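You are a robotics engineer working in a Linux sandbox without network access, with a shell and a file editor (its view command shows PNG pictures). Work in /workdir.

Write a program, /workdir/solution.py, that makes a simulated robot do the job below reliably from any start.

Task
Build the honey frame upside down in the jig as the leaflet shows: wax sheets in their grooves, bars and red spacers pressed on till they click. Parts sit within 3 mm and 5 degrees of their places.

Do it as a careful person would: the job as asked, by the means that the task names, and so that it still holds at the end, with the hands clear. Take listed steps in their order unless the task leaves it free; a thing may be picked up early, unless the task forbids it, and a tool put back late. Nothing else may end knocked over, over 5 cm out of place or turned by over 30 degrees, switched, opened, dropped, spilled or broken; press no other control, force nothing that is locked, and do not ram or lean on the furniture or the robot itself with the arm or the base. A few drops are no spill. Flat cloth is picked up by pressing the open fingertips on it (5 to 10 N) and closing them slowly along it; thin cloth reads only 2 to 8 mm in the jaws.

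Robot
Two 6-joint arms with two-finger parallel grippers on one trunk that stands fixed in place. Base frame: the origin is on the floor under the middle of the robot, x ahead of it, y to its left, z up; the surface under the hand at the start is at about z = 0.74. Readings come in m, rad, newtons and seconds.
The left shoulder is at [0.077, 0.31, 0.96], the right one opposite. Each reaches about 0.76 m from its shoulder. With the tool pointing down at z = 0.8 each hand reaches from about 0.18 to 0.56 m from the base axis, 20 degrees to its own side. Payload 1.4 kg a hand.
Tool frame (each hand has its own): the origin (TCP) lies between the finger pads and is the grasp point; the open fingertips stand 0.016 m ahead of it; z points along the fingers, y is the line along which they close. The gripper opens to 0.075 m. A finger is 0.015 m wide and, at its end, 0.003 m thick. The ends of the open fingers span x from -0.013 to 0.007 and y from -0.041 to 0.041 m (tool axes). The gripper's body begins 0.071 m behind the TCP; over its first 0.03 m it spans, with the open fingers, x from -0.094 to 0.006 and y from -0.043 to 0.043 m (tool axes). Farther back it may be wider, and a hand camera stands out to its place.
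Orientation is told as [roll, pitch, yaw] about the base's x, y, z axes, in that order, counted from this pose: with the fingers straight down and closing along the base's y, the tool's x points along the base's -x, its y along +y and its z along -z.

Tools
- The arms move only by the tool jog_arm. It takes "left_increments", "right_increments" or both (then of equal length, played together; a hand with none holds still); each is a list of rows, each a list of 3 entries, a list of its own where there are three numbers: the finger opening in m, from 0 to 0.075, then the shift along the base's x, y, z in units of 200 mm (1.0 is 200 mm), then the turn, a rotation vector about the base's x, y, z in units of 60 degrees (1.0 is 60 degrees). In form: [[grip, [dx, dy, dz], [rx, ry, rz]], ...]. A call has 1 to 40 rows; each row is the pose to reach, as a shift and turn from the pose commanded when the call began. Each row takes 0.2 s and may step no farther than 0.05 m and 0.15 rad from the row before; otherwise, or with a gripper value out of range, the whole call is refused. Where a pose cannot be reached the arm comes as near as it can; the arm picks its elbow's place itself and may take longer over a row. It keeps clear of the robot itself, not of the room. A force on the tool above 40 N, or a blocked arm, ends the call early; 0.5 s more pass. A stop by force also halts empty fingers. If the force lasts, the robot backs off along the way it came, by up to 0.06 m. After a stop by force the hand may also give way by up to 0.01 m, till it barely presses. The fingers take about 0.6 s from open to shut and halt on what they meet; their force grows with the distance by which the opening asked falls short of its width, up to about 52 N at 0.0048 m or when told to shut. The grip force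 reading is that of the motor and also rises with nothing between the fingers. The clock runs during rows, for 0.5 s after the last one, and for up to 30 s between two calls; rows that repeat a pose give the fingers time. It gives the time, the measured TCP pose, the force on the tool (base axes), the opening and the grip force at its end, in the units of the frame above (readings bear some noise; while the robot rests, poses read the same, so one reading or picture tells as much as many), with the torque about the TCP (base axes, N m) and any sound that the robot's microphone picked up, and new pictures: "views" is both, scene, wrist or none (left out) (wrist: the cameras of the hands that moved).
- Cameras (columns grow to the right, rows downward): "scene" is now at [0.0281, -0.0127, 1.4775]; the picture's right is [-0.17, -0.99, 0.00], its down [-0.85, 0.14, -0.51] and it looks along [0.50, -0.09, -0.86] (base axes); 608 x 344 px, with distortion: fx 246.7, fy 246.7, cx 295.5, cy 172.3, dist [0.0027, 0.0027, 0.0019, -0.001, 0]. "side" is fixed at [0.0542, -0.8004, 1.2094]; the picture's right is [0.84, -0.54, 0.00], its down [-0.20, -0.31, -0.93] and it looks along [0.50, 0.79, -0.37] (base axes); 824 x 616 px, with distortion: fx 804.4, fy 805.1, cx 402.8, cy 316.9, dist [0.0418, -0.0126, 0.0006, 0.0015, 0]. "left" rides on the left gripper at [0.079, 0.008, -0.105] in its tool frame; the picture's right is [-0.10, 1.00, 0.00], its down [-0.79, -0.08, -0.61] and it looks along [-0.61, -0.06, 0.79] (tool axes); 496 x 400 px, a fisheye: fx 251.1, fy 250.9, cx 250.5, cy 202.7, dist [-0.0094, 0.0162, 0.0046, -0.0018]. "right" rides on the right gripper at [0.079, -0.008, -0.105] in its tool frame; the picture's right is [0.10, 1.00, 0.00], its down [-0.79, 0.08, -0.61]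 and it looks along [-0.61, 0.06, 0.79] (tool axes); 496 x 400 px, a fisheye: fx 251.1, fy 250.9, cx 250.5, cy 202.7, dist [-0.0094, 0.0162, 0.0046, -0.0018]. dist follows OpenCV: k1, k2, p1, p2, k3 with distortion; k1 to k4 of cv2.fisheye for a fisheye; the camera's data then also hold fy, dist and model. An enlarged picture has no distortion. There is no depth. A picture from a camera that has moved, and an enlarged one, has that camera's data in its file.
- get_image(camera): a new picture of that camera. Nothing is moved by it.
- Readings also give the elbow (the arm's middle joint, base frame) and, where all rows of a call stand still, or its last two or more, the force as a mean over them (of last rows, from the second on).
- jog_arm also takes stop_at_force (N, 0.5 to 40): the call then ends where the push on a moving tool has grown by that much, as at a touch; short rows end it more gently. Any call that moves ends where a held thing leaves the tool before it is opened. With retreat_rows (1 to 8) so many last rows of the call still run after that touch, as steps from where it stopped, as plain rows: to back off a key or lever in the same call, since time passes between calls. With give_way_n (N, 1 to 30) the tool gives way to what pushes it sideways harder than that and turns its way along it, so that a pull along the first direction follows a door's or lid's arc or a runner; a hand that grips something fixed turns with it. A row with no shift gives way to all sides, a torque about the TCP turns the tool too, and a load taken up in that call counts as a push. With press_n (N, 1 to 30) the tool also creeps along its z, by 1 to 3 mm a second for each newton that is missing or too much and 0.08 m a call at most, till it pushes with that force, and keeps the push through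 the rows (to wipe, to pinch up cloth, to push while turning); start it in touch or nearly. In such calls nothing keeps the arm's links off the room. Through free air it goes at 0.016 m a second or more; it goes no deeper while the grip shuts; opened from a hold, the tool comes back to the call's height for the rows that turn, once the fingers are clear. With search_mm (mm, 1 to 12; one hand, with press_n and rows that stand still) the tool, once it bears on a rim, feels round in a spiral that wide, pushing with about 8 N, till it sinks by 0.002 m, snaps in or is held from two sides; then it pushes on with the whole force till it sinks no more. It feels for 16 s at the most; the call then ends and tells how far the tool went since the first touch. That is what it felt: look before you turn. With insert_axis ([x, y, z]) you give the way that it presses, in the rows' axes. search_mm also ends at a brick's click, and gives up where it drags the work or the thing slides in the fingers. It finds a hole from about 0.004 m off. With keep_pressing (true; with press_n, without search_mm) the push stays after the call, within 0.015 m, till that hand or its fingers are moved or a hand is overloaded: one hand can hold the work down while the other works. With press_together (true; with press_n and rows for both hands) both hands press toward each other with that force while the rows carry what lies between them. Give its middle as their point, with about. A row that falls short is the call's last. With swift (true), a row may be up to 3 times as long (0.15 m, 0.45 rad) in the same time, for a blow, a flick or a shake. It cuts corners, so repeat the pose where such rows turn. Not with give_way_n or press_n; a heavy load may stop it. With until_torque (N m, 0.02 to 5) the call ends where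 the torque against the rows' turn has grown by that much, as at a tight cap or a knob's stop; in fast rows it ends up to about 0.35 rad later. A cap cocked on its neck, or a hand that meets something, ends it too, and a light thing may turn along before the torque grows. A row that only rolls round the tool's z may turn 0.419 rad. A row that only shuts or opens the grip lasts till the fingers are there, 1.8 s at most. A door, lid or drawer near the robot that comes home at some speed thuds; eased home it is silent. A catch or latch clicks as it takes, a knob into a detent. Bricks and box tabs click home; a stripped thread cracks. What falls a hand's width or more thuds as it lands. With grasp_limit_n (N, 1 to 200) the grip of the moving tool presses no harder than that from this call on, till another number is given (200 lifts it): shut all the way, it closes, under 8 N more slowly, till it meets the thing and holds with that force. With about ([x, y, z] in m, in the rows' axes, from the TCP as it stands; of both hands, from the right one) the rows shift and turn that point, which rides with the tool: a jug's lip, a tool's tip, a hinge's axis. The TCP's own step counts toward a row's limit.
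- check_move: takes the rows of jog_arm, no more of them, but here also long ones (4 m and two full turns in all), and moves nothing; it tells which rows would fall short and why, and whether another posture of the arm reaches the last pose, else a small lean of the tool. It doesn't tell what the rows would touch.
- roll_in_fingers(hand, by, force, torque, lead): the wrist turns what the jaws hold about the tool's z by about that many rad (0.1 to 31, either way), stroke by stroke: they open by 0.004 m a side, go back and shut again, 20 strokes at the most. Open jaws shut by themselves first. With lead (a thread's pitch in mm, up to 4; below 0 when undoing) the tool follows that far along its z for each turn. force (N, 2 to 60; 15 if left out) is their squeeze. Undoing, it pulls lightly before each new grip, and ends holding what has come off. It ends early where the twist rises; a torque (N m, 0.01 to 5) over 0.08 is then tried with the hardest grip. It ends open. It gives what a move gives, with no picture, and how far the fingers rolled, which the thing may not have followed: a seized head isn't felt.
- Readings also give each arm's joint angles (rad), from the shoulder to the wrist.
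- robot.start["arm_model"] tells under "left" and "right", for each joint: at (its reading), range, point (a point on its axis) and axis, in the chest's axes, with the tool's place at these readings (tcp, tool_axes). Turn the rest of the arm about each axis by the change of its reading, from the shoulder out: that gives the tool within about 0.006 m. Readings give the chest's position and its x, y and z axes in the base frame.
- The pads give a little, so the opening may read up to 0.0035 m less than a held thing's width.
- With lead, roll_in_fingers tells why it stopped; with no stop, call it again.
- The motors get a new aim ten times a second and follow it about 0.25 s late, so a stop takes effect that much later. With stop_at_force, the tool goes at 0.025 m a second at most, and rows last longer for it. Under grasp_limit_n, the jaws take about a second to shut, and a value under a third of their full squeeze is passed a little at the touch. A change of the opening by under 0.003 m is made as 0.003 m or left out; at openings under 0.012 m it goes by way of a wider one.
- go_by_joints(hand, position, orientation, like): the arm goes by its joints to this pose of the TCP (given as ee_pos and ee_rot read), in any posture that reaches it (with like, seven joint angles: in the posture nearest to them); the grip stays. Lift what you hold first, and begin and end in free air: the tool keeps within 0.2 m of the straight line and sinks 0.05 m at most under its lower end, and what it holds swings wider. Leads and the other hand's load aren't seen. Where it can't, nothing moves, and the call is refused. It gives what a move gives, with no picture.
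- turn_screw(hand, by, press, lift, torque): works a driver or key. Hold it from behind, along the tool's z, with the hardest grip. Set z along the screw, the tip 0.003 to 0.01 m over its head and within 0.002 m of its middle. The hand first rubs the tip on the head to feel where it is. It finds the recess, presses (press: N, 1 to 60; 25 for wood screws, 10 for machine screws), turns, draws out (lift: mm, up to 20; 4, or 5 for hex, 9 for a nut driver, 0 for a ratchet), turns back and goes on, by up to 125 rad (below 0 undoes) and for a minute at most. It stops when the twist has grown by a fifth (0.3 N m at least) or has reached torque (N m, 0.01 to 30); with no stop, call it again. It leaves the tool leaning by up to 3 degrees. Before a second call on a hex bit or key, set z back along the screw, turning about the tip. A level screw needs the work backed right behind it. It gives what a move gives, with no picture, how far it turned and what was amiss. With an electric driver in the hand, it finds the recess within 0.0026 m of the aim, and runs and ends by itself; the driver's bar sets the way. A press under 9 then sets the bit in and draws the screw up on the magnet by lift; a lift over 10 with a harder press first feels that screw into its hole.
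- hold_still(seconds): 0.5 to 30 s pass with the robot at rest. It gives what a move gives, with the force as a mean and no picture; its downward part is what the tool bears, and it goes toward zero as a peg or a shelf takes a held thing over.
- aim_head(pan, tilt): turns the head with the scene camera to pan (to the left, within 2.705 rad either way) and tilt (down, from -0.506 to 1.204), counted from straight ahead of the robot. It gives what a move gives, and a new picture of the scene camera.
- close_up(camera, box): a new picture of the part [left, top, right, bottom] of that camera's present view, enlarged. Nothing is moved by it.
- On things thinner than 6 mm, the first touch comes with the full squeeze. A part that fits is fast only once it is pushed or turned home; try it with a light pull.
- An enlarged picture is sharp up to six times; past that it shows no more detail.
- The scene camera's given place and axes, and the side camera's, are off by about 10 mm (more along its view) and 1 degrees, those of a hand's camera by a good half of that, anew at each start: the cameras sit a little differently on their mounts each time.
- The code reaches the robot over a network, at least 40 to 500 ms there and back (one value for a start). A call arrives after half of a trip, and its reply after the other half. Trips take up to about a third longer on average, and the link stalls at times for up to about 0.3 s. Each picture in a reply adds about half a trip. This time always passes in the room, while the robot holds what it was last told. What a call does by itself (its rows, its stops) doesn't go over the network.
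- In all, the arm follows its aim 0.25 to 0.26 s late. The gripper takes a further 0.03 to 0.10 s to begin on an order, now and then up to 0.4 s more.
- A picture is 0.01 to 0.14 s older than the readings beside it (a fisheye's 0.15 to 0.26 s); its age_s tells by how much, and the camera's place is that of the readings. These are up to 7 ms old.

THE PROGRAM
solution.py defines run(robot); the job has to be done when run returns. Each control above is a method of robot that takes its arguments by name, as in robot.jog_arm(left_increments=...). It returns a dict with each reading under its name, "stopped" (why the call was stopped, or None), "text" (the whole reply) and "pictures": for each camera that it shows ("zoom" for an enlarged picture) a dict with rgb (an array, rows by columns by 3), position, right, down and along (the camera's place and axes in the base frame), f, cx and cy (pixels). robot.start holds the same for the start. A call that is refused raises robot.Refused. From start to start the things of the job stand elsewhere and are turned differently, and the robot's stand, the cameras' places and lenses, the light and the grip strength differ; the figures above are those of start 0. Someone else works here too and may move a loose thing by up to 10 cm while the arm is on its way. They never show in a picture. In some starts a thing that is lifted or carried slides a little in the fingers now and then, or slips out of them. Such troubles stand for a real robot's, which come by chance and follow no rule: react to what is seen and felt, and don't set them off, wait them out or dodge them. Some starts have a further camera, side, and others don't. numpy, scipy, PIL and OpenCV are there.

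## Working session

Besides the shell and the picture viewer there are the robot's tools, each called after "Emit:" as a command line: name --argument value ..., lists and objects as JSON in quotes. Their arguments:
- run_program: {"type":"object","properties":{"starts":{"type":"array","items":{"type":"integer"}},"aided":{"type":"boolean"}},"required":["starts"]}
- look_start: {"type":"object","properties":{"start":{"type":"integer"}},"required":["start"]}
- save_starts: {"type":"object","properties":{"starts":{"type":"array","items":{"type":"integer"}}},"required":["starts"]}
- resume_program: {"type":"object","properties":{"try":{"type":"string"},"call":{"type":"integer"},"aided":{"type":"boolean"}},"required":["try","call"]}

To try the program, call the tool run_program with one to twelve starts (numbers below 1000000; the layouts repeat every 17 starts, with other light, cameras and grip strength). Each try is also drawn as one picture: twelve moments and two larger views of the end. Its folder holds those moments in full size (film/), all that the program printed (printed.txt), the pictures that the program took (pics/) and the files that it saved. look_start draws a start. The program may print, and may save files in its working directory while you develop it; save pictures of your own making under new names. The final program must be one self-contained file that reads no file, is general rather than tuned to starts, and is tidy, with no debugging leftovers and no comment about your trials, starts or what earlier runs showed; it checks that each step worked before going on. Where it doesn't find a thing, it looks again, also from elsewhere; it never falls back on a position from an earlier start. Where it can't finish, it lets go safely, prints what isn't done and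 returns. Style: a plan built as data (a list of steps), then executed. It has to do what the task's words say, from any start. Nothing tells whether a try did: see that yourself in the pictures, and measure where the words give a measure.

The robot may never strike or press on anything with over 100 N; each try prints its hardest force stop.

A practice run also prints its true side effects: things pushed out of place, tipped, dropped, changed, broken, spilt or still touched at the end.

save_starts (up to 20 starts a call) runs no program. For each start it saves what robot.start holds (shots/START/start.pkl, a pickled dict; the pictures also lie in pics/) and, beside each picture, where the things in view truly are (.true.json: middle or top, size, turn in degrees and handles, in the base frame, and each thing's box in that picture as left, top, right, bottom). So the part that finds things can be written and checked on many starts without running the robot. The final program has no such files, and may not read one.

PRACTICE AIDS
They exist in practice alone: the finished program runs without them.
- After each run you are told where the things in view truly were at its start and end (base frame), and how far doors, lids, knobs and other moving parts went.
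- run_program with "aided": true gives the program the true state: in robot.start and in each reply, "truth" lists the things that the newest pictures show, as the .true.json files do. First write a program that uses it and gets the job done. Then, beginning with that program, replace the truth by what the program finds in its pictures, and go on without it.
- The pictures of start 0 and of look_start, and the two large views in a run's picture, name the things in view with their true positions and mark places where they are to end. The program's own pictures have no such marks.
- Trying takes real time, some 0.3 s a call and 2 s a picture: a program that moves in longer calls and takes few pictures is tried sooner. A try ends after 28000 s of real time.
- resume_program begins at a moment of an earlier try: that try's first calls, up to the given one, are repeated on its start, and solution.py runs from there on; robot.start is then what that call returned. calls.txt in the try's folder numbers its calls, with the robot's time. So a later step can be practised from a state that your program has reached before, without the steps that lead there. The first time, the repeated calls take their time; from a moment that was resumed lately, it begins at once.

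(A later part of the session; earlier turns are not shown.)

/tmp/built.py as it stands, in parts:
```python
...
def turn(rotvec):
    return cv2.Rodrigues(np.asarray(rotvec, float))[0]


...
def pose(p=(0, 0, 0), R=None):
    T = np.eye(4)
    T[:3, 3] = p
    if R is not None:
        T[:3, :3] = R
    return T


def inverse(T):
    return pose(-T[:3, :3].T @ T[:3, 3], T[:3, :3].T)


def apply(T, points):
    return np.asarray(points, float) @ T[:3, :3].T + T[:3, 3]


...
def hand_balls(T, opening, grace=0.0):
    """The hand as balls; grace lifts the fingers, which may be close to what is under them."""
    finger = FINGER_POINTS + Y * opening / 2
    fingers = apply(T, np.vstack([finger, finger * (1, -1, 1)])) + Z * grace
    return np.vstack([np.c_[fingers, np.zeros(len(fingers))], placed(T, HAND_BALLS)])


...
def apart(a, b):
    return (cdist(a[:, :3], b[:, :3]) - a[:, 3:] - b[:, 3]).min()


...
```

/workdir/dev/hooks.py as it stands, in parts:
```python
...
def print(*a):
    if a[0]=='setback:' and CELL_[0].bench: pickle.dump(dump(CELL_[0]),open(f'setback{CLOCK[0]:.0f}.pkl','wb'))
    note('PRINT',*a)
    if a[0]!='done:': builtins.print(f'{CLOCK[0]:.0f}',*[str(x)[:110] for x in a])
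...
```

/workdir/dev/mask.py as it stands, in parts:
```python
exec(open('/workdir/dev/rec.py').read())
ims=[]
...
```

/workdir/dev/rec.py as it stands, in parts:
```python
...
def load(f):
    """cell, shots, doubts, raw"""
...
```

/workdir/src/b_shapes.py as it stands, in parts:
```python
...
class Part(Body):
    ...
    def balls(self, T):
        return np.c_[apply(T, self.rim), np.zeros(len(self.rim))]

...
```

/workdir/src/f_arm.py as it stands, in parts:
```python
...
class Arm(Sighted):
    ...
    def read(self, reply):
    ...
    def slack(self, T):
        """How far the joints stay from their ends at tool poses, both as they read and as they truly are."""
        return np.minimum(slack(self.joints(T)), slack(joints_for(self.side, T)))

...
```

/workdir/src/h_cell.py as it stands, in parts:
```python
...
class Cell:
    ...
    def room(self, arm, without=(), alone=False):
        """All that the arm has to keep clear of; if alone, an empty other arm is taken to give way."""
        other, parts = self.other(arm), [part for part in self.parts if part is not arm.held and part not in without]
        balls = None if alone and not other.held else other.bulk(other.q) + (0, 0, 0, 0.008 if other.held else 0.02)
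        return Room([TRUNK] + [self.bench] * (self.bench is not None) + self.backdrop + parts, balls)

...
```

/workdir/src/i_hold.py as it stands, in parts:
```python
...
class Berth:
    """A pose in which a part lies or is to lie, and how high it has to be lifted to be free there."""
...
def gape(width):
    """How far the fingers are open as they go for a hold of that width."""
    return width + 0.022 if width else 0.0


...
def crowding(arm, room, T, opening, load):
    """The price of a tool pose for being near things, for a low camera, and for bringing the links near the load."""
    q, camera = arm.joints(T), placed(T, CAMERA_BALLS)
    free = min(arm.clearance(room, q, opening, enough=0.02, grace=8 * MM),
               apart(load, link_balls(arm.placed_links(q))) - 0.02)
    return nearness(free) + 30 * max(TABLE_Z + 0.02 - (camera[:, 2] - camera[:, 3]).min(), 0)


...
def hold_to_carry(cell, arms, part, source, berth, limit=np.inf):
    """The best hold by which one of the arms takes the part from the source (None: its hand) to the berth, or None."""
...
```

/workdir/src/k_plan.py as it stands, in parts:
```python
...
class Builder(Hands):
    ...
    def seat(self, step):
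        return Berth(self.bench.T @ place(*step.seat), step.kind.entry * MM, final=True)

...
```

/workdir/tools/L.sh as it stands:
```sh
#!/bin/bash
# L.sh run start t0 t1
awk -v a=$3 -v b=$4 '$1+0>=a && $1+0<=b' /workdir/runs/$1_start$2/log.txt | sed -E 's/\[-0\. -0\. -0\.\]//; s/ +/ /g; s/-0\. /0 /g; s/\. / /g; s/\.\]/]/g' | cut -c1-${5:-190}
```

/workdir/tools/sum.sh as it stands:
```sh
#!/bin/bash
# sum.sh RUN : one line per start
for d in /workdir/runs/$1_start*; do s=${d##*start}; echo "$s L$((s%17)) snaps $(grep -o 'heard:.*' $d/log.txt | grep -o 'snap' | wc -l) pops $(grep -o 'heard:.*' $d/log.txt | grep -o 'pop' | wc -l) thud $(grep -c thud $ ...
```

Emit:
run_program --starts '[87,88,89,90,91,92,93,94,95,96,97,98]'

```text
start 87: the program ran to its end; ended at 1097 s after 495 calls; force stops 0; side effects: none; picture: runs/036_start87/film.png
truly, at the start (base frame, m): grooved top bar middle [0.555, 0.039, 0.748], turned -86.0 degrees; wax foundation sheet middle [0.451, -0.335, 0.804], turned -90.0 degrees; wax foundation sheet middle [0.509, -0.335, 0.804], turned -90.0 degrees; side bar middle [0.54, 0.405, 0.816], turned -90.0 degrees; side bar middle [0.54, 0.355, 0.816], turned -90.0 degrees; side bar middle [0.54, 0.305, 0.816], turned -90.0 degrees; thin bottom bar middle [0.605, 0.02, 0.755], turned -90.0 degrees; frame spacer middle [0.388, 0.475, 0.747], turned 145.0 degrees; frame spacer middle [0.301, 0.296, 0.747], turned -119.0 degrees
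truly, at the end (base frame, m): grooved top bar middle [0.465, 0.02, 0.768], turned -90.0 degrees; wax foundation sheet middle [0.466, 0.107, 0.83], turned 90.0 degrees; wax foundation sheet middle [0.464, -0.067, 0.83], turned 90.0 degrees; side bar middle [0.465, 0.194, 0.83], turned -89.0 degrees; side bar middle [0.465, 0.02, 0.83], turned -90.0 degrees; side bar middle [0.465, -0.153, 0.83], turned -89.0 degrees; thin bottom bar middle [0.465, 0.02, 0.895], turned -90.0 degrees; frame spacer middle [0.465, -0.17, 0.768], turned -91.0 degrees; frame spacer middle [0.465, 0.211, 0.768], turned -90.0 degrees

start 88: the program ran to its end; ended at 1268 s after 537 calls; force stops 1, the hardest at 40 N; side effects: none; picture: runs/036_start88/film.png
truly, at the start (base frame, m): grooved top bar middle [0.557, -0.016, 0.748], turned -89.0 degrees; wax foundation sheet middle [0.451, -0.385, 0.804], turned -90.0 degrees; wax foundation sheet middle [0.509, -0.385, 0.804], turned -90.0 degrees; side bar middle [0.54, 0.355, 0.816], turned -90.0 degrees; side bar middle [0.54, 0.305, 0.816], turned -90.0 degrees; side bar middle [0.54, 0.255, 0.816], turned -90.0 degrees; thin bottom bar middle [0.606, -0.028, 0.755], turned -90.0 degrees; frame spacer middle [0.708, 0.239, 0.747], turned 55.0 degrees; frame spacer middle [0.524, 0.411, 0.747], turned -75.0 degrees
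truly, at the end (base frame, m): grooved top bar middle [0.465, -0.03, 0.768], turned -90.0 degrees; wax foundation sheet middle [0.464, 0.057, 0.83], turned 90.0 degrees; wax foundation sheet middle [0.466, -0.116, 0.83], turned 90.0 degrees; side bar middle [0.465, 0.144, 0.83], turned -89.0 degrees; side bar middle [0.465, -0.03, 0.83], turned -90.0 degrees; side bar middle [0.466, -0.203, 0.83], turned -89.0 degrees; thin bottom bar middle [0.465, -0.03, 0.895], turned -90.0 degrees; frame spacer middle [0.466, -0.22, 0.768], turned 90.0 degrees; frame spacer middle [0.465, 0.161, 0.768], turned -89.0 degrees
1030 setback: the left arm was stopped: stopped in row 8 (left hand): the force on the tool passed its limit at 40 N (the re

start 89: the program ran to its end; ended at 1012 s after 469 calls; force stops 0; side effects: none; picture: runs/036_start89/film.png
truly, at the start (base frame, m): grooved top bar middle [0.528, -0.006, 0.748], turned -90.0 degrees; wax foundation sheet middle [0.451, -0.385, 0.804], turned -90.0 degrees; wax foundation sheet middle [0.509, -0.385, 0.804], turned -90.0 degrees; side bar middle [0.54, 0.355, 0.816], turned -90.0 degrees; side bar middle [0.54, 0.305, 0.816], turned -90.0 degrees; side bar middle [0.54, 0.255, 0.816], turned -90.0 degrees; thin bottom bar middle [0.607, -0.049, 0.755], turned -92.0 degrees; frame spacer middle [0.262, 0.22, 0.747], turned -15.0 degrees; frame spacer middle [0.333, 0.132, 0.747], turned -41.0 degrees
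truly, at the end (base frame, m): grooved top bar middle [0.465, -0.03, 0.768], turned -90.0 degrees; wax foundation sheet middle [0.465, 0.056, 0.83], turned 90.0 degrees; wax foundation sheet middle [0.464, -0.117, 0.83], turned 90.0 degrees; side bar middle [0.464, 0.143, 0.83], turned -89.0 degrees; side bar middle [0.465, -0.03, 0.83], turned -90.0 degrees; side bar middle [0.465, -0.204, 0.83], turned -89.0 degrees; thin bottom bar middle [0.465, -0.03, 0.895], turned -90.0 degrees; frame spacer middle [0.464, 0.16, 0.768], turned 90.0 degrees; frame spacer middle [0.465, -0.221, 0.768], turned 91.0 degrees

start 90: the program ran to its end; ended at 1199 s after 519 calls; force stops 0; side effects: none; picture: runs/036_start90/film.png
truly, at the start (base frame, m): grooved top bar middle [0.548, 0.095, 0.748], turned -88.0 degrees; wax foundation sheet middle [0.451, -0.285, 0.804], turned -90.0 degrees; wax foundation sheet middle [0.509, -0.285, 0.804], turned -90.0 degrees; side bar middle [0.54, 0.455, 0.816], turned -90.0 degrees; side bar middle [0.54, 0.405, 0.816], turned -90.0 degrees; side bar middle [0.54, 0.355, 0.816], turned -90.0 degrees; thin bottom bar middle [0.609, 0.057, 0.755], turned -91.0 degrees; frame spacer middle [0.449, 0.403, 0.747], turned -82.0 degrees; frame spacer middle [0.398, 0.252, 0.747], turned -130.0 degrees
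truly, at the end (base frame, m): grooved top bar middle [0.465, 0.07, 0.768], turned -90.0 degrees; wax foundation sheet middle [0.464, 0.158, 0.83], turned -90.0 degrees; wax foundation sheet middle [0.466, -0.016, 0.83], turned -90.0 degrees; side bar middle [0.464, 0.244, 0.83], turned -90.0 degrees; side bar middle [0.465, 0.07, 0.83], turned -90.0 degrees; side bar middle [0.466, -0.103, 0.83], turned -91.0 degrees; thin bottom bar middle [0.465, 0.07, 0.895], turned -90.0 degrees; frame spacer middle [0.466, -0.12, 0.768], turned 89.0 degrees; frame spacer middle [0.464, 0.261, 0.768], turned 91.0 degrees

start 91: the program ran to its end; ended at 1473 s after 591 calls; force stops 0; side effects: none; picture: runs/036_start91/film.png
truly, at the start (base frame, m): grooved top bar middle [0.682, 0.026, 0.748], turned 91.0 degrees; wax foundation sheet middle [0.451, -0.385, 0.804], turned -90.0 degrees; wax foundation sheet middle [0.509, -0.385, 0.804], turned -90.0 degrees; side bar middle [0.54, 0.355, 0.816], turned -90.0 degrees; side bar middle [0.54, 0.305, 0.816], turned -90.0 degrees; side bar middle [0.54, 0.255, 0.816], turned -90.0 degrees; thin bottom bar middle [0.632, -0.049, 0.745], turned -89.0 degrees; frame spacer middle [0.577, 0.169, 0.747], turned 157.0 degrees; frame spacer middle [0.395, 0.005, 0.747], turned -5.0 degrees
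truly, at the end (base frame, m): grooved top bar middle [0.465, -0.03, 0.768], turned 90.0 degrees; wax foundation sheet middle [0.466, 0.057, 0.83], turned 90.0 degrees; wax foundation sheet middle [0.465, -0.117, 0.83], turned 90.0 degrees; side bar middle [0.466, 0.143, 0.83], turned -90.0 degrees; side bar middle [0.465, -0.03, 0.83], turned -90.0 degrees; side bar middle [0.465, -0.204, 0.83], turned -90.0 degrees; thin bottom bar middle [0.465, -0.03, 0.895], turned -90.0 degrees; frame spacer middle [0.465, -0.221, 0.768], turned -90.0 degrees; frame spacer middle [0.466, 0.16, 0.768], turned -90.0 degrees
152 setback: the left arm was stopped: stopped in row 10 (left hand): the held thing left the tool; the commanded pose is n

start 92: the program ran to its end; ended at 1533 s after 554 calls; force stops 0; side effects: none; picture: runs/036_start92/film.png
truly, at the start (base frame, m): grooved top bar middle [0.672, 0.002, 0.748], turned 92.0 degrees; wax foundation sheet middle [0.451, -0.335, 0.804], turned -90.0 degrees; wax foundation sheet middle [0.509, -0.335, 0.804], turned -90.0 degrees; side bar middle [0.54, 0.405, 0.816], turned -90.0 degrees; side bar middle [0.54, 0.355, 0.816], turned -90.0 degrees; side bar middle [0.54, 0.305, 0.816], turned -90.0 degrees; thin bottom bar middle [0.551, -0.081, 0.745], turned -88.0 degrees; frame spacer middle [0.471, 0.344, 0.747], turned -128.0 degrees; frame spacer middle [0.502, 0.484, 0.747], turned -76.0 degrees
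truly, at the end (base frame, m): grooved top bar middle [0.465, 0.02, 0.768], turned 90.0 degrees; wax foundation sheet middle [0.464, 0.108, 0.83], turned 90.0 degrees; wax foundation sheet middle [0.465, -0.066, 0.83], turned 90.0 degrees; side bar middle [0.464, 0.194, 0.83], turned -90.0 degrees; side bar middle [0.465, 0.02, 0.83], turned -90.0 degrees; side bar middle [0.466, -0.153, 0.83], turned -89.0 degrees; thin bottom bar middle [0.465, 0.02, 0.895], turned -90.0 degrees; frame spacer middle [0.464, 0.211, 0.768], turned 90.0 degrees; frame spacer middle [0.466, -0.17, 0.768], turned 90.0 degrees

start 93: the program ran to its end; ended at 1038 s after 501 calls; force stops 0; side effects: none; picture: runs/036_start93/film.png
truly, at the start (base frame, m): grooved top bar middle [0.376, -0.073, 0.748], turned -92.0 degrees; wax foundation sheet middle [0.451, -0.335, 0.804], turned -90.0 degrees; wax foundation sheet middle [0.509, -0.335, 0.804], turned -90.0 degrees; side bar middle [0.54, 0.405, 0.816], turned -90.0 degrees; side bar middle [0.54, 0.355, 0.816], turned -90.0 degrees; side bar middle [0.54, 0.305, 0.816], turned -90.0 degrees; thin bottom bar middle [0.566, 0.007, 0.745], turned -97.0 degrees; frame spacer middle [0.693, 0.333, 0.747], turned -156.0 degrees; frame spacer middle [0.405, 0.312, 0.747], turned 56.0 degrees
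truly, at the end (base frame, m): grooved top bar middle [0.465, 0.02, 0.768], turned -90.0 degrees; wax foundation sheet middle [0.465, 0.106, 0.83], turned 90.0 degrees; wax foundation sheet middle [0.465, -0.067, 0.83], turned 90.0 degrees; side bar middle [0.465, 0.193, 0.83], turned -90.0 degrees; side bar middle [0.465, 0.02, 0.83], turned -90.0 degrees; side bar middle [0.466, -0.154, 0.83], turned -89.0 degrees; thin bottom bar middle [0.465, 0.02, 0.895], turned -90.0 degrees; frame spacer middle [0.466, -0.171, 0.768], turned 89.0 degrees; frame spacer middle [0.465, 0.21, 0.768], turned -91.0 degrees

start 94: the program ran to its end; ended at 1305 s after 536 calls; force stops 0; side effects: none; picture: runs/036_start94/film.png
truly, at the start (base frame, m): grooved top bar middle [0.325, 0.024, 0.748], turned 97.0 degrees; wax foundation sheet middle [0.451, -0.385, 0.804], turned -90.0 degrees; wax foundation sheet middle [0.509, -0.385, 0.804], turned -90.0 degrees; side bar middle [0.54, 0.355, 0.816], turned -90.0 degrees; side bar middle [0.54, 0.305, 0.816], turned -90.0 degrees; side bar middle [0.54, 0.255, 0.816], turned -90.0 degrees; thin bottom bar middle [0.585, -0.047, 0.752], turned -72.0 degrees; frame spacer middle [0.709, 0.253, 0.747], turned -9.0 degrees; frame spacer middle [0.59, 0.175, 0.747], turned -118.0 degrees
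truly, at the end (base frame, m): grooved top bar middle [0.465, -0.029, 0.768], turned 90.0 degrees; wax foundation sheet middle [0.465, 0.057, 0.83], turned 90.0 degrees; wax foundation sheet middle [0.465, -0.117, 0.83], turned 90.0 degrees; side bar middle [0.464, 0.144, 0.83], turned -90.0 degrees; side bar middle [0.465, -0.029, 0.83], turned -90.0 degrees; side bar middle [0.466, -0.203, 0.83], turned -89.0 degrees; thin bottom bar middle [0.465, -0.029, 0.895], turned -90.0 degrees; frame spacer middle [0.466, -0.22, 0.768], turned 89.0 degrees; frame spacer middle [0.464, 0.161, 0.768], turned 90.0 degrees
1148 setback: the spacer is not seen where it should be

start 95: the program ran to its end; ended at 1332 s after 583 calls; force stops 0; side effects: none; picture: runs/036_start95/film.png
truly, at the start (base frame, m): grooved top bar middle [0.343, -0.098, 0.748], turned 94.0 degrees; wax foundation sheet middle [0.451, -0.435, 0.804], turned -90.0 degrees; wax foundation sheet middle [0.509, -0.435, 0.804], turned -90.0 degrees; side bar middle [0.54, 0.305, 0.816], turned -90.0 degrees; side bar middle [0.54, 0.255, 0.816], turned -90.0 degrees; side bar middle [0.54, 0.205, 0.816], turned -90.0 degrees; thin bottom bar middle [0.555, -0.092, 0.745], turned -86.0 degrees; frame spacer middle [0.581, 0.114, 0.747], turned 82.0 degrees; frame spacer middle [0.637, 0.159, 0.747], turned -156.0 degrees
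truly, at the end (base frame, m): grooved top bar middle [0.465, -0.08, 0.768], turned 90.0 degrees; wax foundation sheet middle [0.464, 0.007, 0.83], turned 90.0 degrees; wax foundation sheet middle [0.466, -0.166, 0.83], turned 90.0 degrees; side bar middle [0.464, 0.093, 0.83], turned -89.0 degrees; side bar middle [0.465, -0.08, 0.83], turned -90.0 degrees; side bar middle [0.466, -0.254, 0.83], turned -89.0 degrees; thin bottom bar middle [0.465, -0.08, 0.895], turned -90.0 degrees; frame spacer middle [0.464, 0.11, 0.768], turned 91.0 degrees; frame spacer middle [0.466, -0.271, 0.768], turned 89.0 degrees
205 setback: the side bar cannot be brought there as it is held

start 96: the program ran to its end; ended at 1315 s after 541 calls; force stops 0; side effects: none; picture: runs/036_start96/film.png
truly, at the start (base frame, m): grooved top bar middle [0.564, -0.143, 0.748], turned -91.0 degrees; wax foundation sheet middle [0.451, -0.485, 0.804], turned -90.0 degrees; wax foundation sheet middle [0.509, -0.485, 0.804], turned -90.0 degrees; side bar middle [0.54, 0.255, 0.816], turned -90.0 degrees; side bar middle [0.54, 0.205, 0.816], turned -90.0 degrees; side bar middle [0.54, 0.155, 0.816], turned -90.0 degrees; thin bottom bar middle [0.605, -0.13, 0.755], turned -90.0 degrees; frame spacer middle [0.372, 0.227, 0.747], turned -88.0 degrees; frame spacer middle [0.619, 0.088, 0.747], turned -113.0 degrees
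truly, at the end (base frame, m): grooved top bar middle [0.465, -0.13, 0.768], turned -90.0 degrees; wax foundation sheet middle [0.465, -0.043, 0.83], turned 90.0 degrees; wax foundation sheet middle [0.466, -0.216, 0.83], turned 90.0 degrees; side bar middle [0.464, 0.044, 0.83], turned -89.0 degrees; side bar middle [0.465, -0.13, 0.83], turned -90.0 degrees; side bar middle [0.466, -0.303, 0.83], turned -90.0 degrees; thin bottom bar middle [0.465, -0.13, 0.895], turned -90.0 degrees; frame spacer middle [0.464, 0.061, 0.768], turned -90.0 degrees; frame spacer middle [0.466, -0.32, 0.768], turned 90.0 degrees

start 97: the program ran to its end; ended at 1206 s after 490 calls; force stops 0; side effects: none; picture: runs/036_start97/film.png
truly, at the start (base frame, m): grooved top bar middle [0.554, -0.047, 0.748], turned -92.0 degrees; wax foundation sheet middle [0.451, -0.385, 0.804], turned -90.0 degrees; wax foundation sheet middle [0.509, -0.385, 0.804], turned -90.0 degrees; side bar middle [0.54, 0.355, 0.816], turned -90.0 degrees; side bar middle [0.54, 0.305, 0.816], turned -90.0 degrees; side bar middle [0.54, 0.255, 0.816], turned -90.0 degrees; thin bottom bar middle [0.605, -0.029, 0.755], turned -90.0 degrees; frame spacer middle [0.605, 0.353, 0.747], turned 30.0 degrees; frame spacer middle [0.393, -0.042, 0.747], turned 34.0 degrees
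truly, at the end (base frame, m): grooved top bar middle [0.465, -0.03, 0.768], turned -90.0 degrees; wax foundation sheet middle [0.465, 0.056, 0.83], turned 90.0 degrees; wax foundation sheet middle [0.465, -0.117, 0.83], turned 90.0 degrees; side bar middle [0.465, 0.143, 0.83], turned -90.0 degrees; side bar middle [0.465, -0.03, 0.83], turned -90.0 degrees; side bar middle [0.465, -0.204, 0.83], turned -90.0 degrees; thin bottom bar middle [0.465, -0.03, 0.895], turned -90.0 degrees; frame spacer middle [0.465, -0.221, 0.768], turned -90.0 degrees; frame spacer middle [0.465, 0.16, 0.768], turned -90.0 degrees

start 98: the program ran to its end; ended at 1163 s after 509 calls; force stops 0; side effects: none; picture: runs/036_start98/film.png
truly, at the start (base frame, m): grooved top bar middle [0.548, -0.041, 0.748], turned -88.0 degrees; wax foundation sheet middle [0.451, -0.385, 0.804], turned -90.0 degrees; wax foundation sheet middle [0.509, -0.385, 0.804], turned -90.0 degrees; side bar middle [0.54, 0.355, 0.816], turned -90.0 degrees; side bar middle [0.54, 0.305, 0.816], turned -90.0 degrees; side bar middle [0.54, 0.255, 0.816], turned -90.0 degrees; thin bottom bar middle [0.605, -0.03, 0.755], turned -90.0 degrees; frame spacer middle [0.362, 0.201, 0.747], turned 65.0 degrees; frame spacer middle [0.47, 0.308, 0.747], turned 29.0 degrees
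truly, at the end (base frame, m): grooved top bar middle [0.465, -0.03, 0.768], turned -90.0 degrees; wax foundation sheet middle [0.465, 0.057, 0.83], turned 90.0 degrees; wax foundation sheet middle [0.466, -0.116, 0.83], turned 90.0 degrees; side bar middle [0.465, 0.144, 0.83], turned -90.0 degrees; side bar middle [0.465, -0.03, 0.83], turned -90.0 degrees; side bar middle [0.466, -0.203, 0.83], turned -90.0 degrees; thin bottom bar middle [0.465, -0.03, 0.895], turned -90.0 degrees; frame spacer middle [0.465, 0.161, 0.768], turned -90.0 degrees; frame spacer middle [0.466, -0.22, 0.768], turned 90.0 degrees
```

```bash
cd /workdir; tools/sum.sh 036; tools/L.sh 036 88 985 1110 170 | grep -v "  off\|aim_here"
```

```text
87 L2 snaps 7 pops 1 thud 0 done 9 setb 0 via 1 repress 0 noroute 0 leant 0 purch 7 9 10 10 26 36 4 5 5 6  1096.8 END cpu 77
88 L3 snaps 6 pops 0 thud 0 done 9 setb 1 via 2 repress 0 noroute 1 leant 0 purch 7 10 10 4 23 33 4 5 6 5  1267.7 END cpu 211
89 L4 snaps 6 pops 0 thud 0 done 9 setb 0 via 0 repress 0 noroute 0 leant 0 purch 7 10 10 10 26 36 4 6 6  1011.5 END cpu 72
90 L5 snaps 8 pops 2 thud 0 done 9 setb 0 via 1 repress 1 noroute 3 leant 0 purch 7 10 10 4 25 39 4 7 5 7  1199.4 END cpu 110
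91 L6 snaps 6 pops 0 thud 0 done 9 setb 1 via 2 repress 0 noroute 5 leant 0 purch 4 10 10 10 4 22 37 4 6 6 4  1473.4 END cpu 141
92 L7 snaps 7 pops 1 thud 0 done 9 setb 0 via 1 repress 1 noroute 1 leant 0 purch 6 10 9 10 26 36 4 6 7 6  1532.5 END cpu 117
93 L8 snaps 6 pops 0 thud 0 done 9 setb 0 via 1 repress 0 noroute 2 leant 0 purch 7 10 10 10 25 35 4 6 6 5  1037.9 END cpu 106
94 L9 snaps 6 pops 0 thud 0 done 9 setb 1 via 1 repress 0 noroute 1 leant 0 purch 7 10 10 10 22 37 4 6 6 6  1305.2 END cpu 136
95 L10 snaps 6 pops 0 thud 0 done 9 setb 1 via 3 repress 0 noroute 0 leant 0 purch 7 10 10 10 10 23 36 3 5 5 5  1332.0 END cpu 215
96 L11 snaps 7 pops 1 thud 0 done 9 setb 0 via 1 repress 1 noroute 0 leant 0 purch 7 10 3 4 36 30 4 4 7 7  1315.3 END cpu 108
97 L12 snaps 6 pops 0 thud 0 done 9 setb 0 via 1 repress 0 noroute 4 leant 0 purch 8 10 10 3 22 37 3 5 5 5  1205.7 END cpu 99
98 L13 snaps 6 pops 0 thud 0 done 9 setb 0 via 1 repress 0 noroute 3 leant 0 purch 7 10 10 10 26 37 3 5 5 6  1163.2 END cpu 95
1005.6 slide l [2.7 -0.1 2.6 0 -0.4 -0.1] miss2.8 w59.5 F[-0.2 0.5 -0.4]
1014.9 travel l 2 [-0.2 1.31 -0.93 -1.07 0.56 0.64] [2 -10 0 -9 -4 -4] w59.5 F[-1.8 1.6 0.9]
1014.9 v052 l:0.00/0 d1.7 s:0.93/54 d0.6 | spacer 0.70 0.74/60 [243.3 269 0 0 0 -34.5] mv0.5 f3 t0.2
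1019.8 steady l [-1.9 0.2 -3 0 0.4 0 ] miss2.1 w59.5 F[0.6 0 0.1] sag [0 -1 -10 3 0 -0] 5s
1019.8 v053 l:0.00/0 d1.3 s:0.91/53 d0.4 | spacer 0.61 0.70/57 [243.3 269.1 0 0 0 -34.2] mv0.1 f3 t0.2
1024.6 steady l [0.9 0.6 -0.7 -0.1 -0.1 0.1] miss1.1 w59.5 F[1.1 -0.5 -0.4] sag [-1 -4 -6 2 1 -1] 5s
1026.9 slide l [0.6 -0.1 7.5 0 -0.4 0 ] miss2.3 w59.5 F[-1.2 0 1.5]
1029.1 >> stopped in row 8 (left hand): the force on the tool passed its limit at 40 N (the readings are from after the stop); the commanded pose is now the measured one
1030.0 PRINT setback: the left arm was stopped: stopped in row 8 (left hand): the force on the tool passed its limit at 40 N (the readings are from after the stop); the c
1031.3 jaws l 59 w59.5 F[2 -0.5 0.3] 0.0
1032.8 jaws l 74 w73.4 F[-1 0.1 0.2] 0.1
1035.7 slide l [-1.8 -1.7 -3.6 0.1 0.1 -0.1] miss2.7 w73.4 F[-3 0.8 -0.5]
1035.7 == let_go done 
1037.0 jaws r 23 w23.1 F[0.1 0.1 0.1] 0.1
1037.0 off l start [-3 -2 9] 20 27
1039.1 slide l [-3.1 0.5 -5.9 0.1 0.6 0.1] miss3.6 w73.4 F[8 -2.2 -2.6]
1046.7 travel l 1 [0.32 -0.25 0.34 -0.34 0 0 ] [1 -10 2 -3 -1 -2] w73.4 F[2 -0.6 0.8]
1047.6 v054 s:0.78/358 d0.9 | side bar 0.82 0.87/57 [0.6 -173.6 20.3 -0.1 -0.4 0.3] mv0.7 f3 t0.2
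1047.6 v055 s:0.77/445 d0.0 | wax sheet NOT 0.00 0.00/0 [0.1 86.7 32.1 -0.1 0.3 179.9] mv0.0 f9 t0.8
1047.6 find wax sheet scene v056 False False | t0
1047.6 v057 s:0.79/432 d0.0 | wax sheet NOT 0.00 0.00/0 [0.3 -87.1 31.9 0.3 0.3 179.8] mv0.0 f9 t0.7
1047.6 find wax sheet scene v058 False False | t0
1047.6 ##### spacer via [-90 -120 0 0 0 0] l1.68@[0,0,11] w20 t50 k0 t61.0
1047.6 off l goal [0 0 20] 14 31
1089.4 travel l 1 [0.04 1.28 -0.92 -1.06 -0.62 -0.55] [0 -2 5 -3 4 -0] w42.2 F[-7.4 -0.6 0.3]
1089.4 v059 l:0.98/8 d2.9 s:0.95/66 d0.1 | spacer 0.73 0.79/55 [243.4 269.1 0 0 0 -34.6] mv0.0 f3 t0.2
1094.1 steady l [-1.4 0.4 -0.1 0.2 0.4 0 ] miss1.5 w42.2 F[-2.3 -0.9 0 ] sag [0 1 -1 -5 -2 1] 5s
1094.1 v060 l:0.99/8 d1.4 s:0.93/67 d0.3 | spacer 0.66 0.72/45 [243.7 269.3 0 0 0 -34.6] mv0.4 f3 t0.1
1097.1 slide l [-0.5 -1 -0.7 0 0.3 -0.1] miss1.1 w42.2 F[-7.3 -0.3 1.9]
1105.2 steady l [1 -0.2 0.1 -0.2 -0.6 -0.1] miss1.0 w42.2 F[6.7 0.2 0.5] sag [0 4 -8 11 3 -3] 8s
1107.6 jaws l 0 w19.4 F[-3.2 -0.3 0.9] 35.2
1107.6 == grasp done 
```

```bash
cd /workdir && tools/L.sh 036 94 1060 1215 200 | grep -v " off \|aim_here\|travel\|slide"; echo; tools/L.sh 036 95 150 260 170 | grep -v " off \|aim_here\|travel\|slide"
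```

```text
1071.1 v052 l:0.00/0 d1.5 s:0.95/18 d0.2 | spacer 0.78 0.85/42 [244.2 282.4 0 0 0 80.4] mv1.1 f2 t0.1
1076.8 steady l [0.6 -0.3 0.2 0 -0.1 0 ] miss0.7 w59.4 F[0.3 -0.3 -0.8] sag [0 -3 2 -2 0 -1] 6s
1076.8 v053 l:0.00/0 d1.7 s:0.86/23 d0.3 | spacer 0.76 0.83/42 [244.4 282.6 0 0 0 81.4] mv0.2 f2 t0.1
1084.8 steady l [0.3 -0.8 0.4 0.2 0 -0.2] miss0.8 w59.4 F[2.8 1.3 -0.1] sag [1 -4 5 -3 -1 1] 4s
1087.2 jaws l 0 w36.0 F[-1.3 0.3 0.5] 34.6
1087.2 == grasp done 
1089.8 v054 l:0.00/0 d1.5 s:0.97/5 d0.0 | spacer 0.45 0.62/47 [247.1 281.9 21.4 -0.4 0 90.5] mv2.4 f6 t0.3
1089.8 == lift done purchase 6.2 
1105.6 v055 l:0.79/125 d1.6 s:0.94/12 d0.2 | spacer 0.88 0.95/54 [-87.2 -178.4 32.8 1.2 0 30.7] mv2.2 f3 t0.2
1109.3 v056 l:0.71/97 d0.6 s:0.94/12 d0.0 | spacer 0.89 0.96/52 [-92.1 -178.9 16.9 0.2 0.4 29.9] mv0.6 f3 t0.2
1113.2 part [-90.2 -179.6 8.8 0.2 0 30 ] w36.0 F[-1.8 1.3 0.6]
1115.7 part [-90.9 -179.3 2 0 0.1 30 ] w36.0 F[-1.3 2.8 1.2]
1118.0 part [-89.4 -181.6 1.5 -0.5 -0.1 30.1] w36.0 F[0.5 0 0.1]
1118.0 == put done purchase 6.1 
1119.6 jaws l 50 w50.1 F[-0.3 0.5 0.5] 0.0
1122.6 == let_go done 
1122.6 v057 l:0.79/109 d1.1 s:0.97/10 d0.0 | spacer 0.89 0.96/51 [-88.7 -182.7 0 0 0 30.6] mv3.0 f3 t0.2
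1122.6 ##### spacer SEAT [0 -190.3 20.4 0 0 0 ] r0.32@[0,0,12] w37 t35 k0 t0.7
1147.8 v058 r:0.73/116 d0.0 s:0.00/0 d0.0 | spacer NOT 0.00 0.03/42 [-88.7 -182.7 0 0 0 30.6] mv0.0 f9 t0.5
1147.8 PRINT setback: the spacer is not seen where it should be
1151.0 jaws l 50 w50.1 F[0.1 0 0.2] 0.1
1152.5 jaws r 59 w59.1 F[-1.2 -2.2 1.4] 0.0
1164.4 v059 s:0.73/358 d1.9 | side bar 0.62 0.76/58 [0.6 -174.1 20.6 -0.2 -0.3 0.4] mv1.0 f3 t0.2
1164.4 v060 s:0.77/405 d0.6 | wax sheet 0.43 1.00/3 [-0.3 87 32.5 -0.3 0.2 -179.9] mv0.4 f9 t0.7
1164.4 v061 s:0.75/391 d0.0 | wax sheet NOT 0.00 0.00/0 [-0.2 -87.6 32.3 -0.2 1.2 179.9] mv0.0 f9 t0.7
1164.4 find wax sheet scene v062 False False | t0
1164.4 find spacer scene v063 [-67.7 -250.7 0 0 0 28.3] | 0.75/25@[-68,-251,7]u1 0.37/-8@[-69,-251,10]u0 t1
1164.4 ##### spacer SEAT [0 -190.3 20.4 0 0 0 ] r0.44@[0,0,12] w37 t35 k0 t0.7
1181.5 v064 r:0.75/103 d3.2 s:0.62/1 d0.2 | spacer 0.83 0.92/38 [-68 -251.7 0 0 0 28.5] mv1.1 f3 t0.2
1186.7 steady r [-0.6 -0.5 -1.2 0.1 0 0.1] miss0.9 w59.1 F[0.2 -0.3 0.3] sag [0 -1 -3 4 -1 -2] 5s
1186.7 v065 r:0.77/111 d0.5 s:0.00/0 d0.2 | spacer 0.77 0.83/58 [-68.1 -251.8 0 0 0 28.7] mv0.2 f3 t0.2
1194.5 steady r [0.2 -0.3 0.7 0.1 0 -0.1] miss0.4 w59.1 F[0.3 -0.2 0.1] sag [1 1 -2 3 -2 -1] 4s
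1196.8 jaws r 0 w36.3 F[0 0.1 0.2] 34.2
1196.8 == grasp done 
1199.5 v066 r:0.75/140 d1.4 s:1.00/3 d0.1 | spacer 0.82 0.98/30 [-67.7 -251.4 21.8 0.2 -0.1 28.2] mv1.0 f3 t0.2
1199.5 == lift done purchase 6.0 

 183.9 v012 l:0.92/64 d3.3 s:0.79/67 d0.4 | side bar 0.51 0.57/35 [75.1 284.9 5.8 -0.1 0 0.9] mv0.2 f12 t0.9
 188.7 steady l [-2.5 1.3 -1.3 0.2 0.3 0 ] miss2.8 w31.4 F[-0.8 0.1 2.1] sag [-1 3 -5 -1 0 1] 5s
 188.7 v013 l:0.90/68 d1.2 s:0.81/68 d0.3 | side bar 0.62 0.72/26 [75.5 284.6 5.7 -0.2 0 0.9] mv0.5 f4 t0.3
 193.0 steady l [0 0.3 -2 0.1 0.3 -0.1] miss0.7 w31.4 F[0.4 -0.4 0.9] sag [-2 0 -4 -2 2 1] 4s
 200.0 steady l [-0.6 -0.6 0.3 -0.1 0 -0.1] miss0.9 w31.4 F[-0.6 0 0.9] sag [-1 1 -6 -2 2 1] 4s
 202.0 jaws l 0 w8.3 F[-0.4 0.1 0.5] 39.8
 202.0 == grasp done 
 205.2 v014 l:0.92/25 d0.4 s:0.83/12 d0.1 | side bar 0.43 0.61/23 [76.5 283.7 46.5 -0.3 -2 1.3] mv0.6 f16 t1.1
 205.2 == lift done purchase 10.5 
 205.2 PRINT setback: the side bar cannot be brought there as it is held
 207.8 jaws l 0 w8.3 F[0 0 -0.7] 39.6
 209.0 jaws r 36 w35.6 F[0.2 0.3 0 ] 0.0
 209.0 ##### side bar via [75.5 284.6 5.7 -0.2 0 0.9] l0.24@[1,0,60] w8 t70 k0 t23.5
 244.2 v015 r:0.88/37 d3.5 l:0.98/12 d1.9 s:0.85/9 d0.3 | side bar 0.51 0.63/33 [74.1 282.3 62.9 0.6 2 0 ] mv2.1 f15 t1.1
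 247.9 v016 r:0.83/44 d0.5 l:0.90/25 d0.6 s:0.82/13 d0.1 | side bar 0.51 0.57/42 [74 283.9 46.2 -0.1 0.6 0.8] mv0.5 f15 t1.2
 253.3 steady l [0.5 0.1 -0.2 0.1 0 0 ] miss0.5 w8.3 F[-1.3 -0.5 -0.4] sag [0 0 -2 -2 1 1] 5s
 253.3 v017 r:0.79/45 d0.6 l:0.89/26 d1.4 s:0.74/20 d0.4 | side bar 0.40 0.51/56 [76.4 285.8 37.8 -0.2 0 0.8] mv1.3 f20 t1.7
 259.1 steady l [-0.5 0.2 0.6 0 0 0 ] miss0.6 w8.3 F[-0.7 0.4 1 ] sag [-1 2 -3 -3 1 1] 6s
```

```bash
cd /workdir && grep -h "#####" runs/036_start95/log.txt | sed -E 's/ +/ /g' | cut -c1-140 | head -5; grep -h "##### spacer" runs/036_start*/log.txt | grep -o " t[0-9]* k" | sort | uniq -c | tr '\n' ' '; cat > /tmp/t10.py <<'EOF'
exec(open('/workdir/dev/rec.py').read())
import re
c,_,_,d=load('/workdir/runs/036_start95/setback205.pkl'); arm=c.arms[0]; p=arm.held
l=[l for l in open('/workdir/runs/036_start95/log.txt') if '##### side bar via' in l][0]
v=np.array(l[l.index('[')+1:l.index(']')].split(),float); T=c.bench.T@pose(v[:3]*MM,turn(v[3:]*DEG)); seat=c.seat(PLAN[1])
B=Berth(T,0,aloft=True); arm.held=None
on=hold_to_carry(c,[c.arms[1]],p,B,seat); arm.held=p; print(on.cost,apply(on.tool,Z*PAD)*1e3)
tk=hand_balls(T@on.tool,gape(on.width)); tool=inverse(arm.grip)
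for tw in TWINS:
    e=T@tw; print(arm.slack(e@tool),apart(hand_balls(e@tool,arm.width+.014),tk)-.012,crowding(arm,c.room(arm,alone=True),e@tool,arm.width+.012,p.balls(e)))
    t0=inverse(arm.first_grip); print('  first',arm.slack(e@t0),apart(hand_balls(e@t0,arm.width+.014),tk)-.012)
EOF
python3 /tmp/t10.py
```

```text
 65.1 ##### top bar SEAT [0. 0. 20. 0. 0. 0.] r0.06@[0,-25,8] w22 t10 k0 t0.1
 137.2 ##### side bar via [-172.7 149.5 129.4 23.7 23.2 86.7] l0.89@[0,0,60] w9 t70 k0 t44.9
 209.0 ##### side bar via [75.5 284.6 5.7 -0.2 -0. 0.9] l0.24@[1,0,60] w8 t70 k0 t23.5
 273.5 ##### side bar SEAT [0. -173.5 20. 0. 0. 0. ] r2.63@[0,0,126] w9 t80 k0 t31.5
 433.5 ##### side bar SEAT [0. 0. 20. 0. 0. 0.] l1.28@[0,0,100] w9 t50 k0 t3.1
      2  t10 k       2  t15 k       1  t20 k       4  t25 k       4  t30 k      16  t35 k       2  t40 k       1  t45 k       5  t50 k 1.4192243134404046 [  0.   0. 126.]
-1.1387815903295924 -0.049437793077954 inf
  first -1.1608401726422208 -0.049803432356875496
0.29194274663927877 0.002378021826675675 0
  first 0.26549643523570166 0.00537445598551068
```

```bash
cd /workdir && ls && wc -l src/*.py && cat solution.py && cat /tmp/ed.py && cat tools/build.py
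```

```text
dev
log.txt
pics
runs
shots
solution.py
src
start0
tools
    70 src/a_head.py
   209 src/b_shapes.py
   303 src/c_vision.py
    67 src/d_kin.py
    76 src/e_room.py
   276 src/f_arm.py
    65 src/g_find.py
   399 src/h_cell.py
   288 src/i_hold.py
   260 src/j_work.py
   212 src/k_plan.py
  2225 total
exec(open('/workdir/dev/lib.py').read()); exec(open('/workdir/dev/hooks.py').read())
SETBACKS=12
def sub(f,a,b,n=1):
    s=open(f).read(); assert s.count(a)>=1,(f,a); open(f,'w').write(s.replace(a,b) if n==0 else s.replace(a,b,n))
def cut(f,a,b,new):
    s=open(f).read(); i=s.index(a); j=s.index(b,i+1) if b else len(s); open(f,'w').write(s[:i]+new+s[j:])
import glob,sys,ast
s=''.join(open(f).read() for f in sorted(glob.glob('/workdir/src/[a-y]_*.py')))
ast.parse(s); out=sys.argv[1] if len(sys.argv)>1 else '/workdir/solution.py'
open(out,'w').write(s); L=s.split('\n'); print(len(L),'lines, longest',max(map(len,L)),'over 120:',sum(len(l)>120 for l in L))
```

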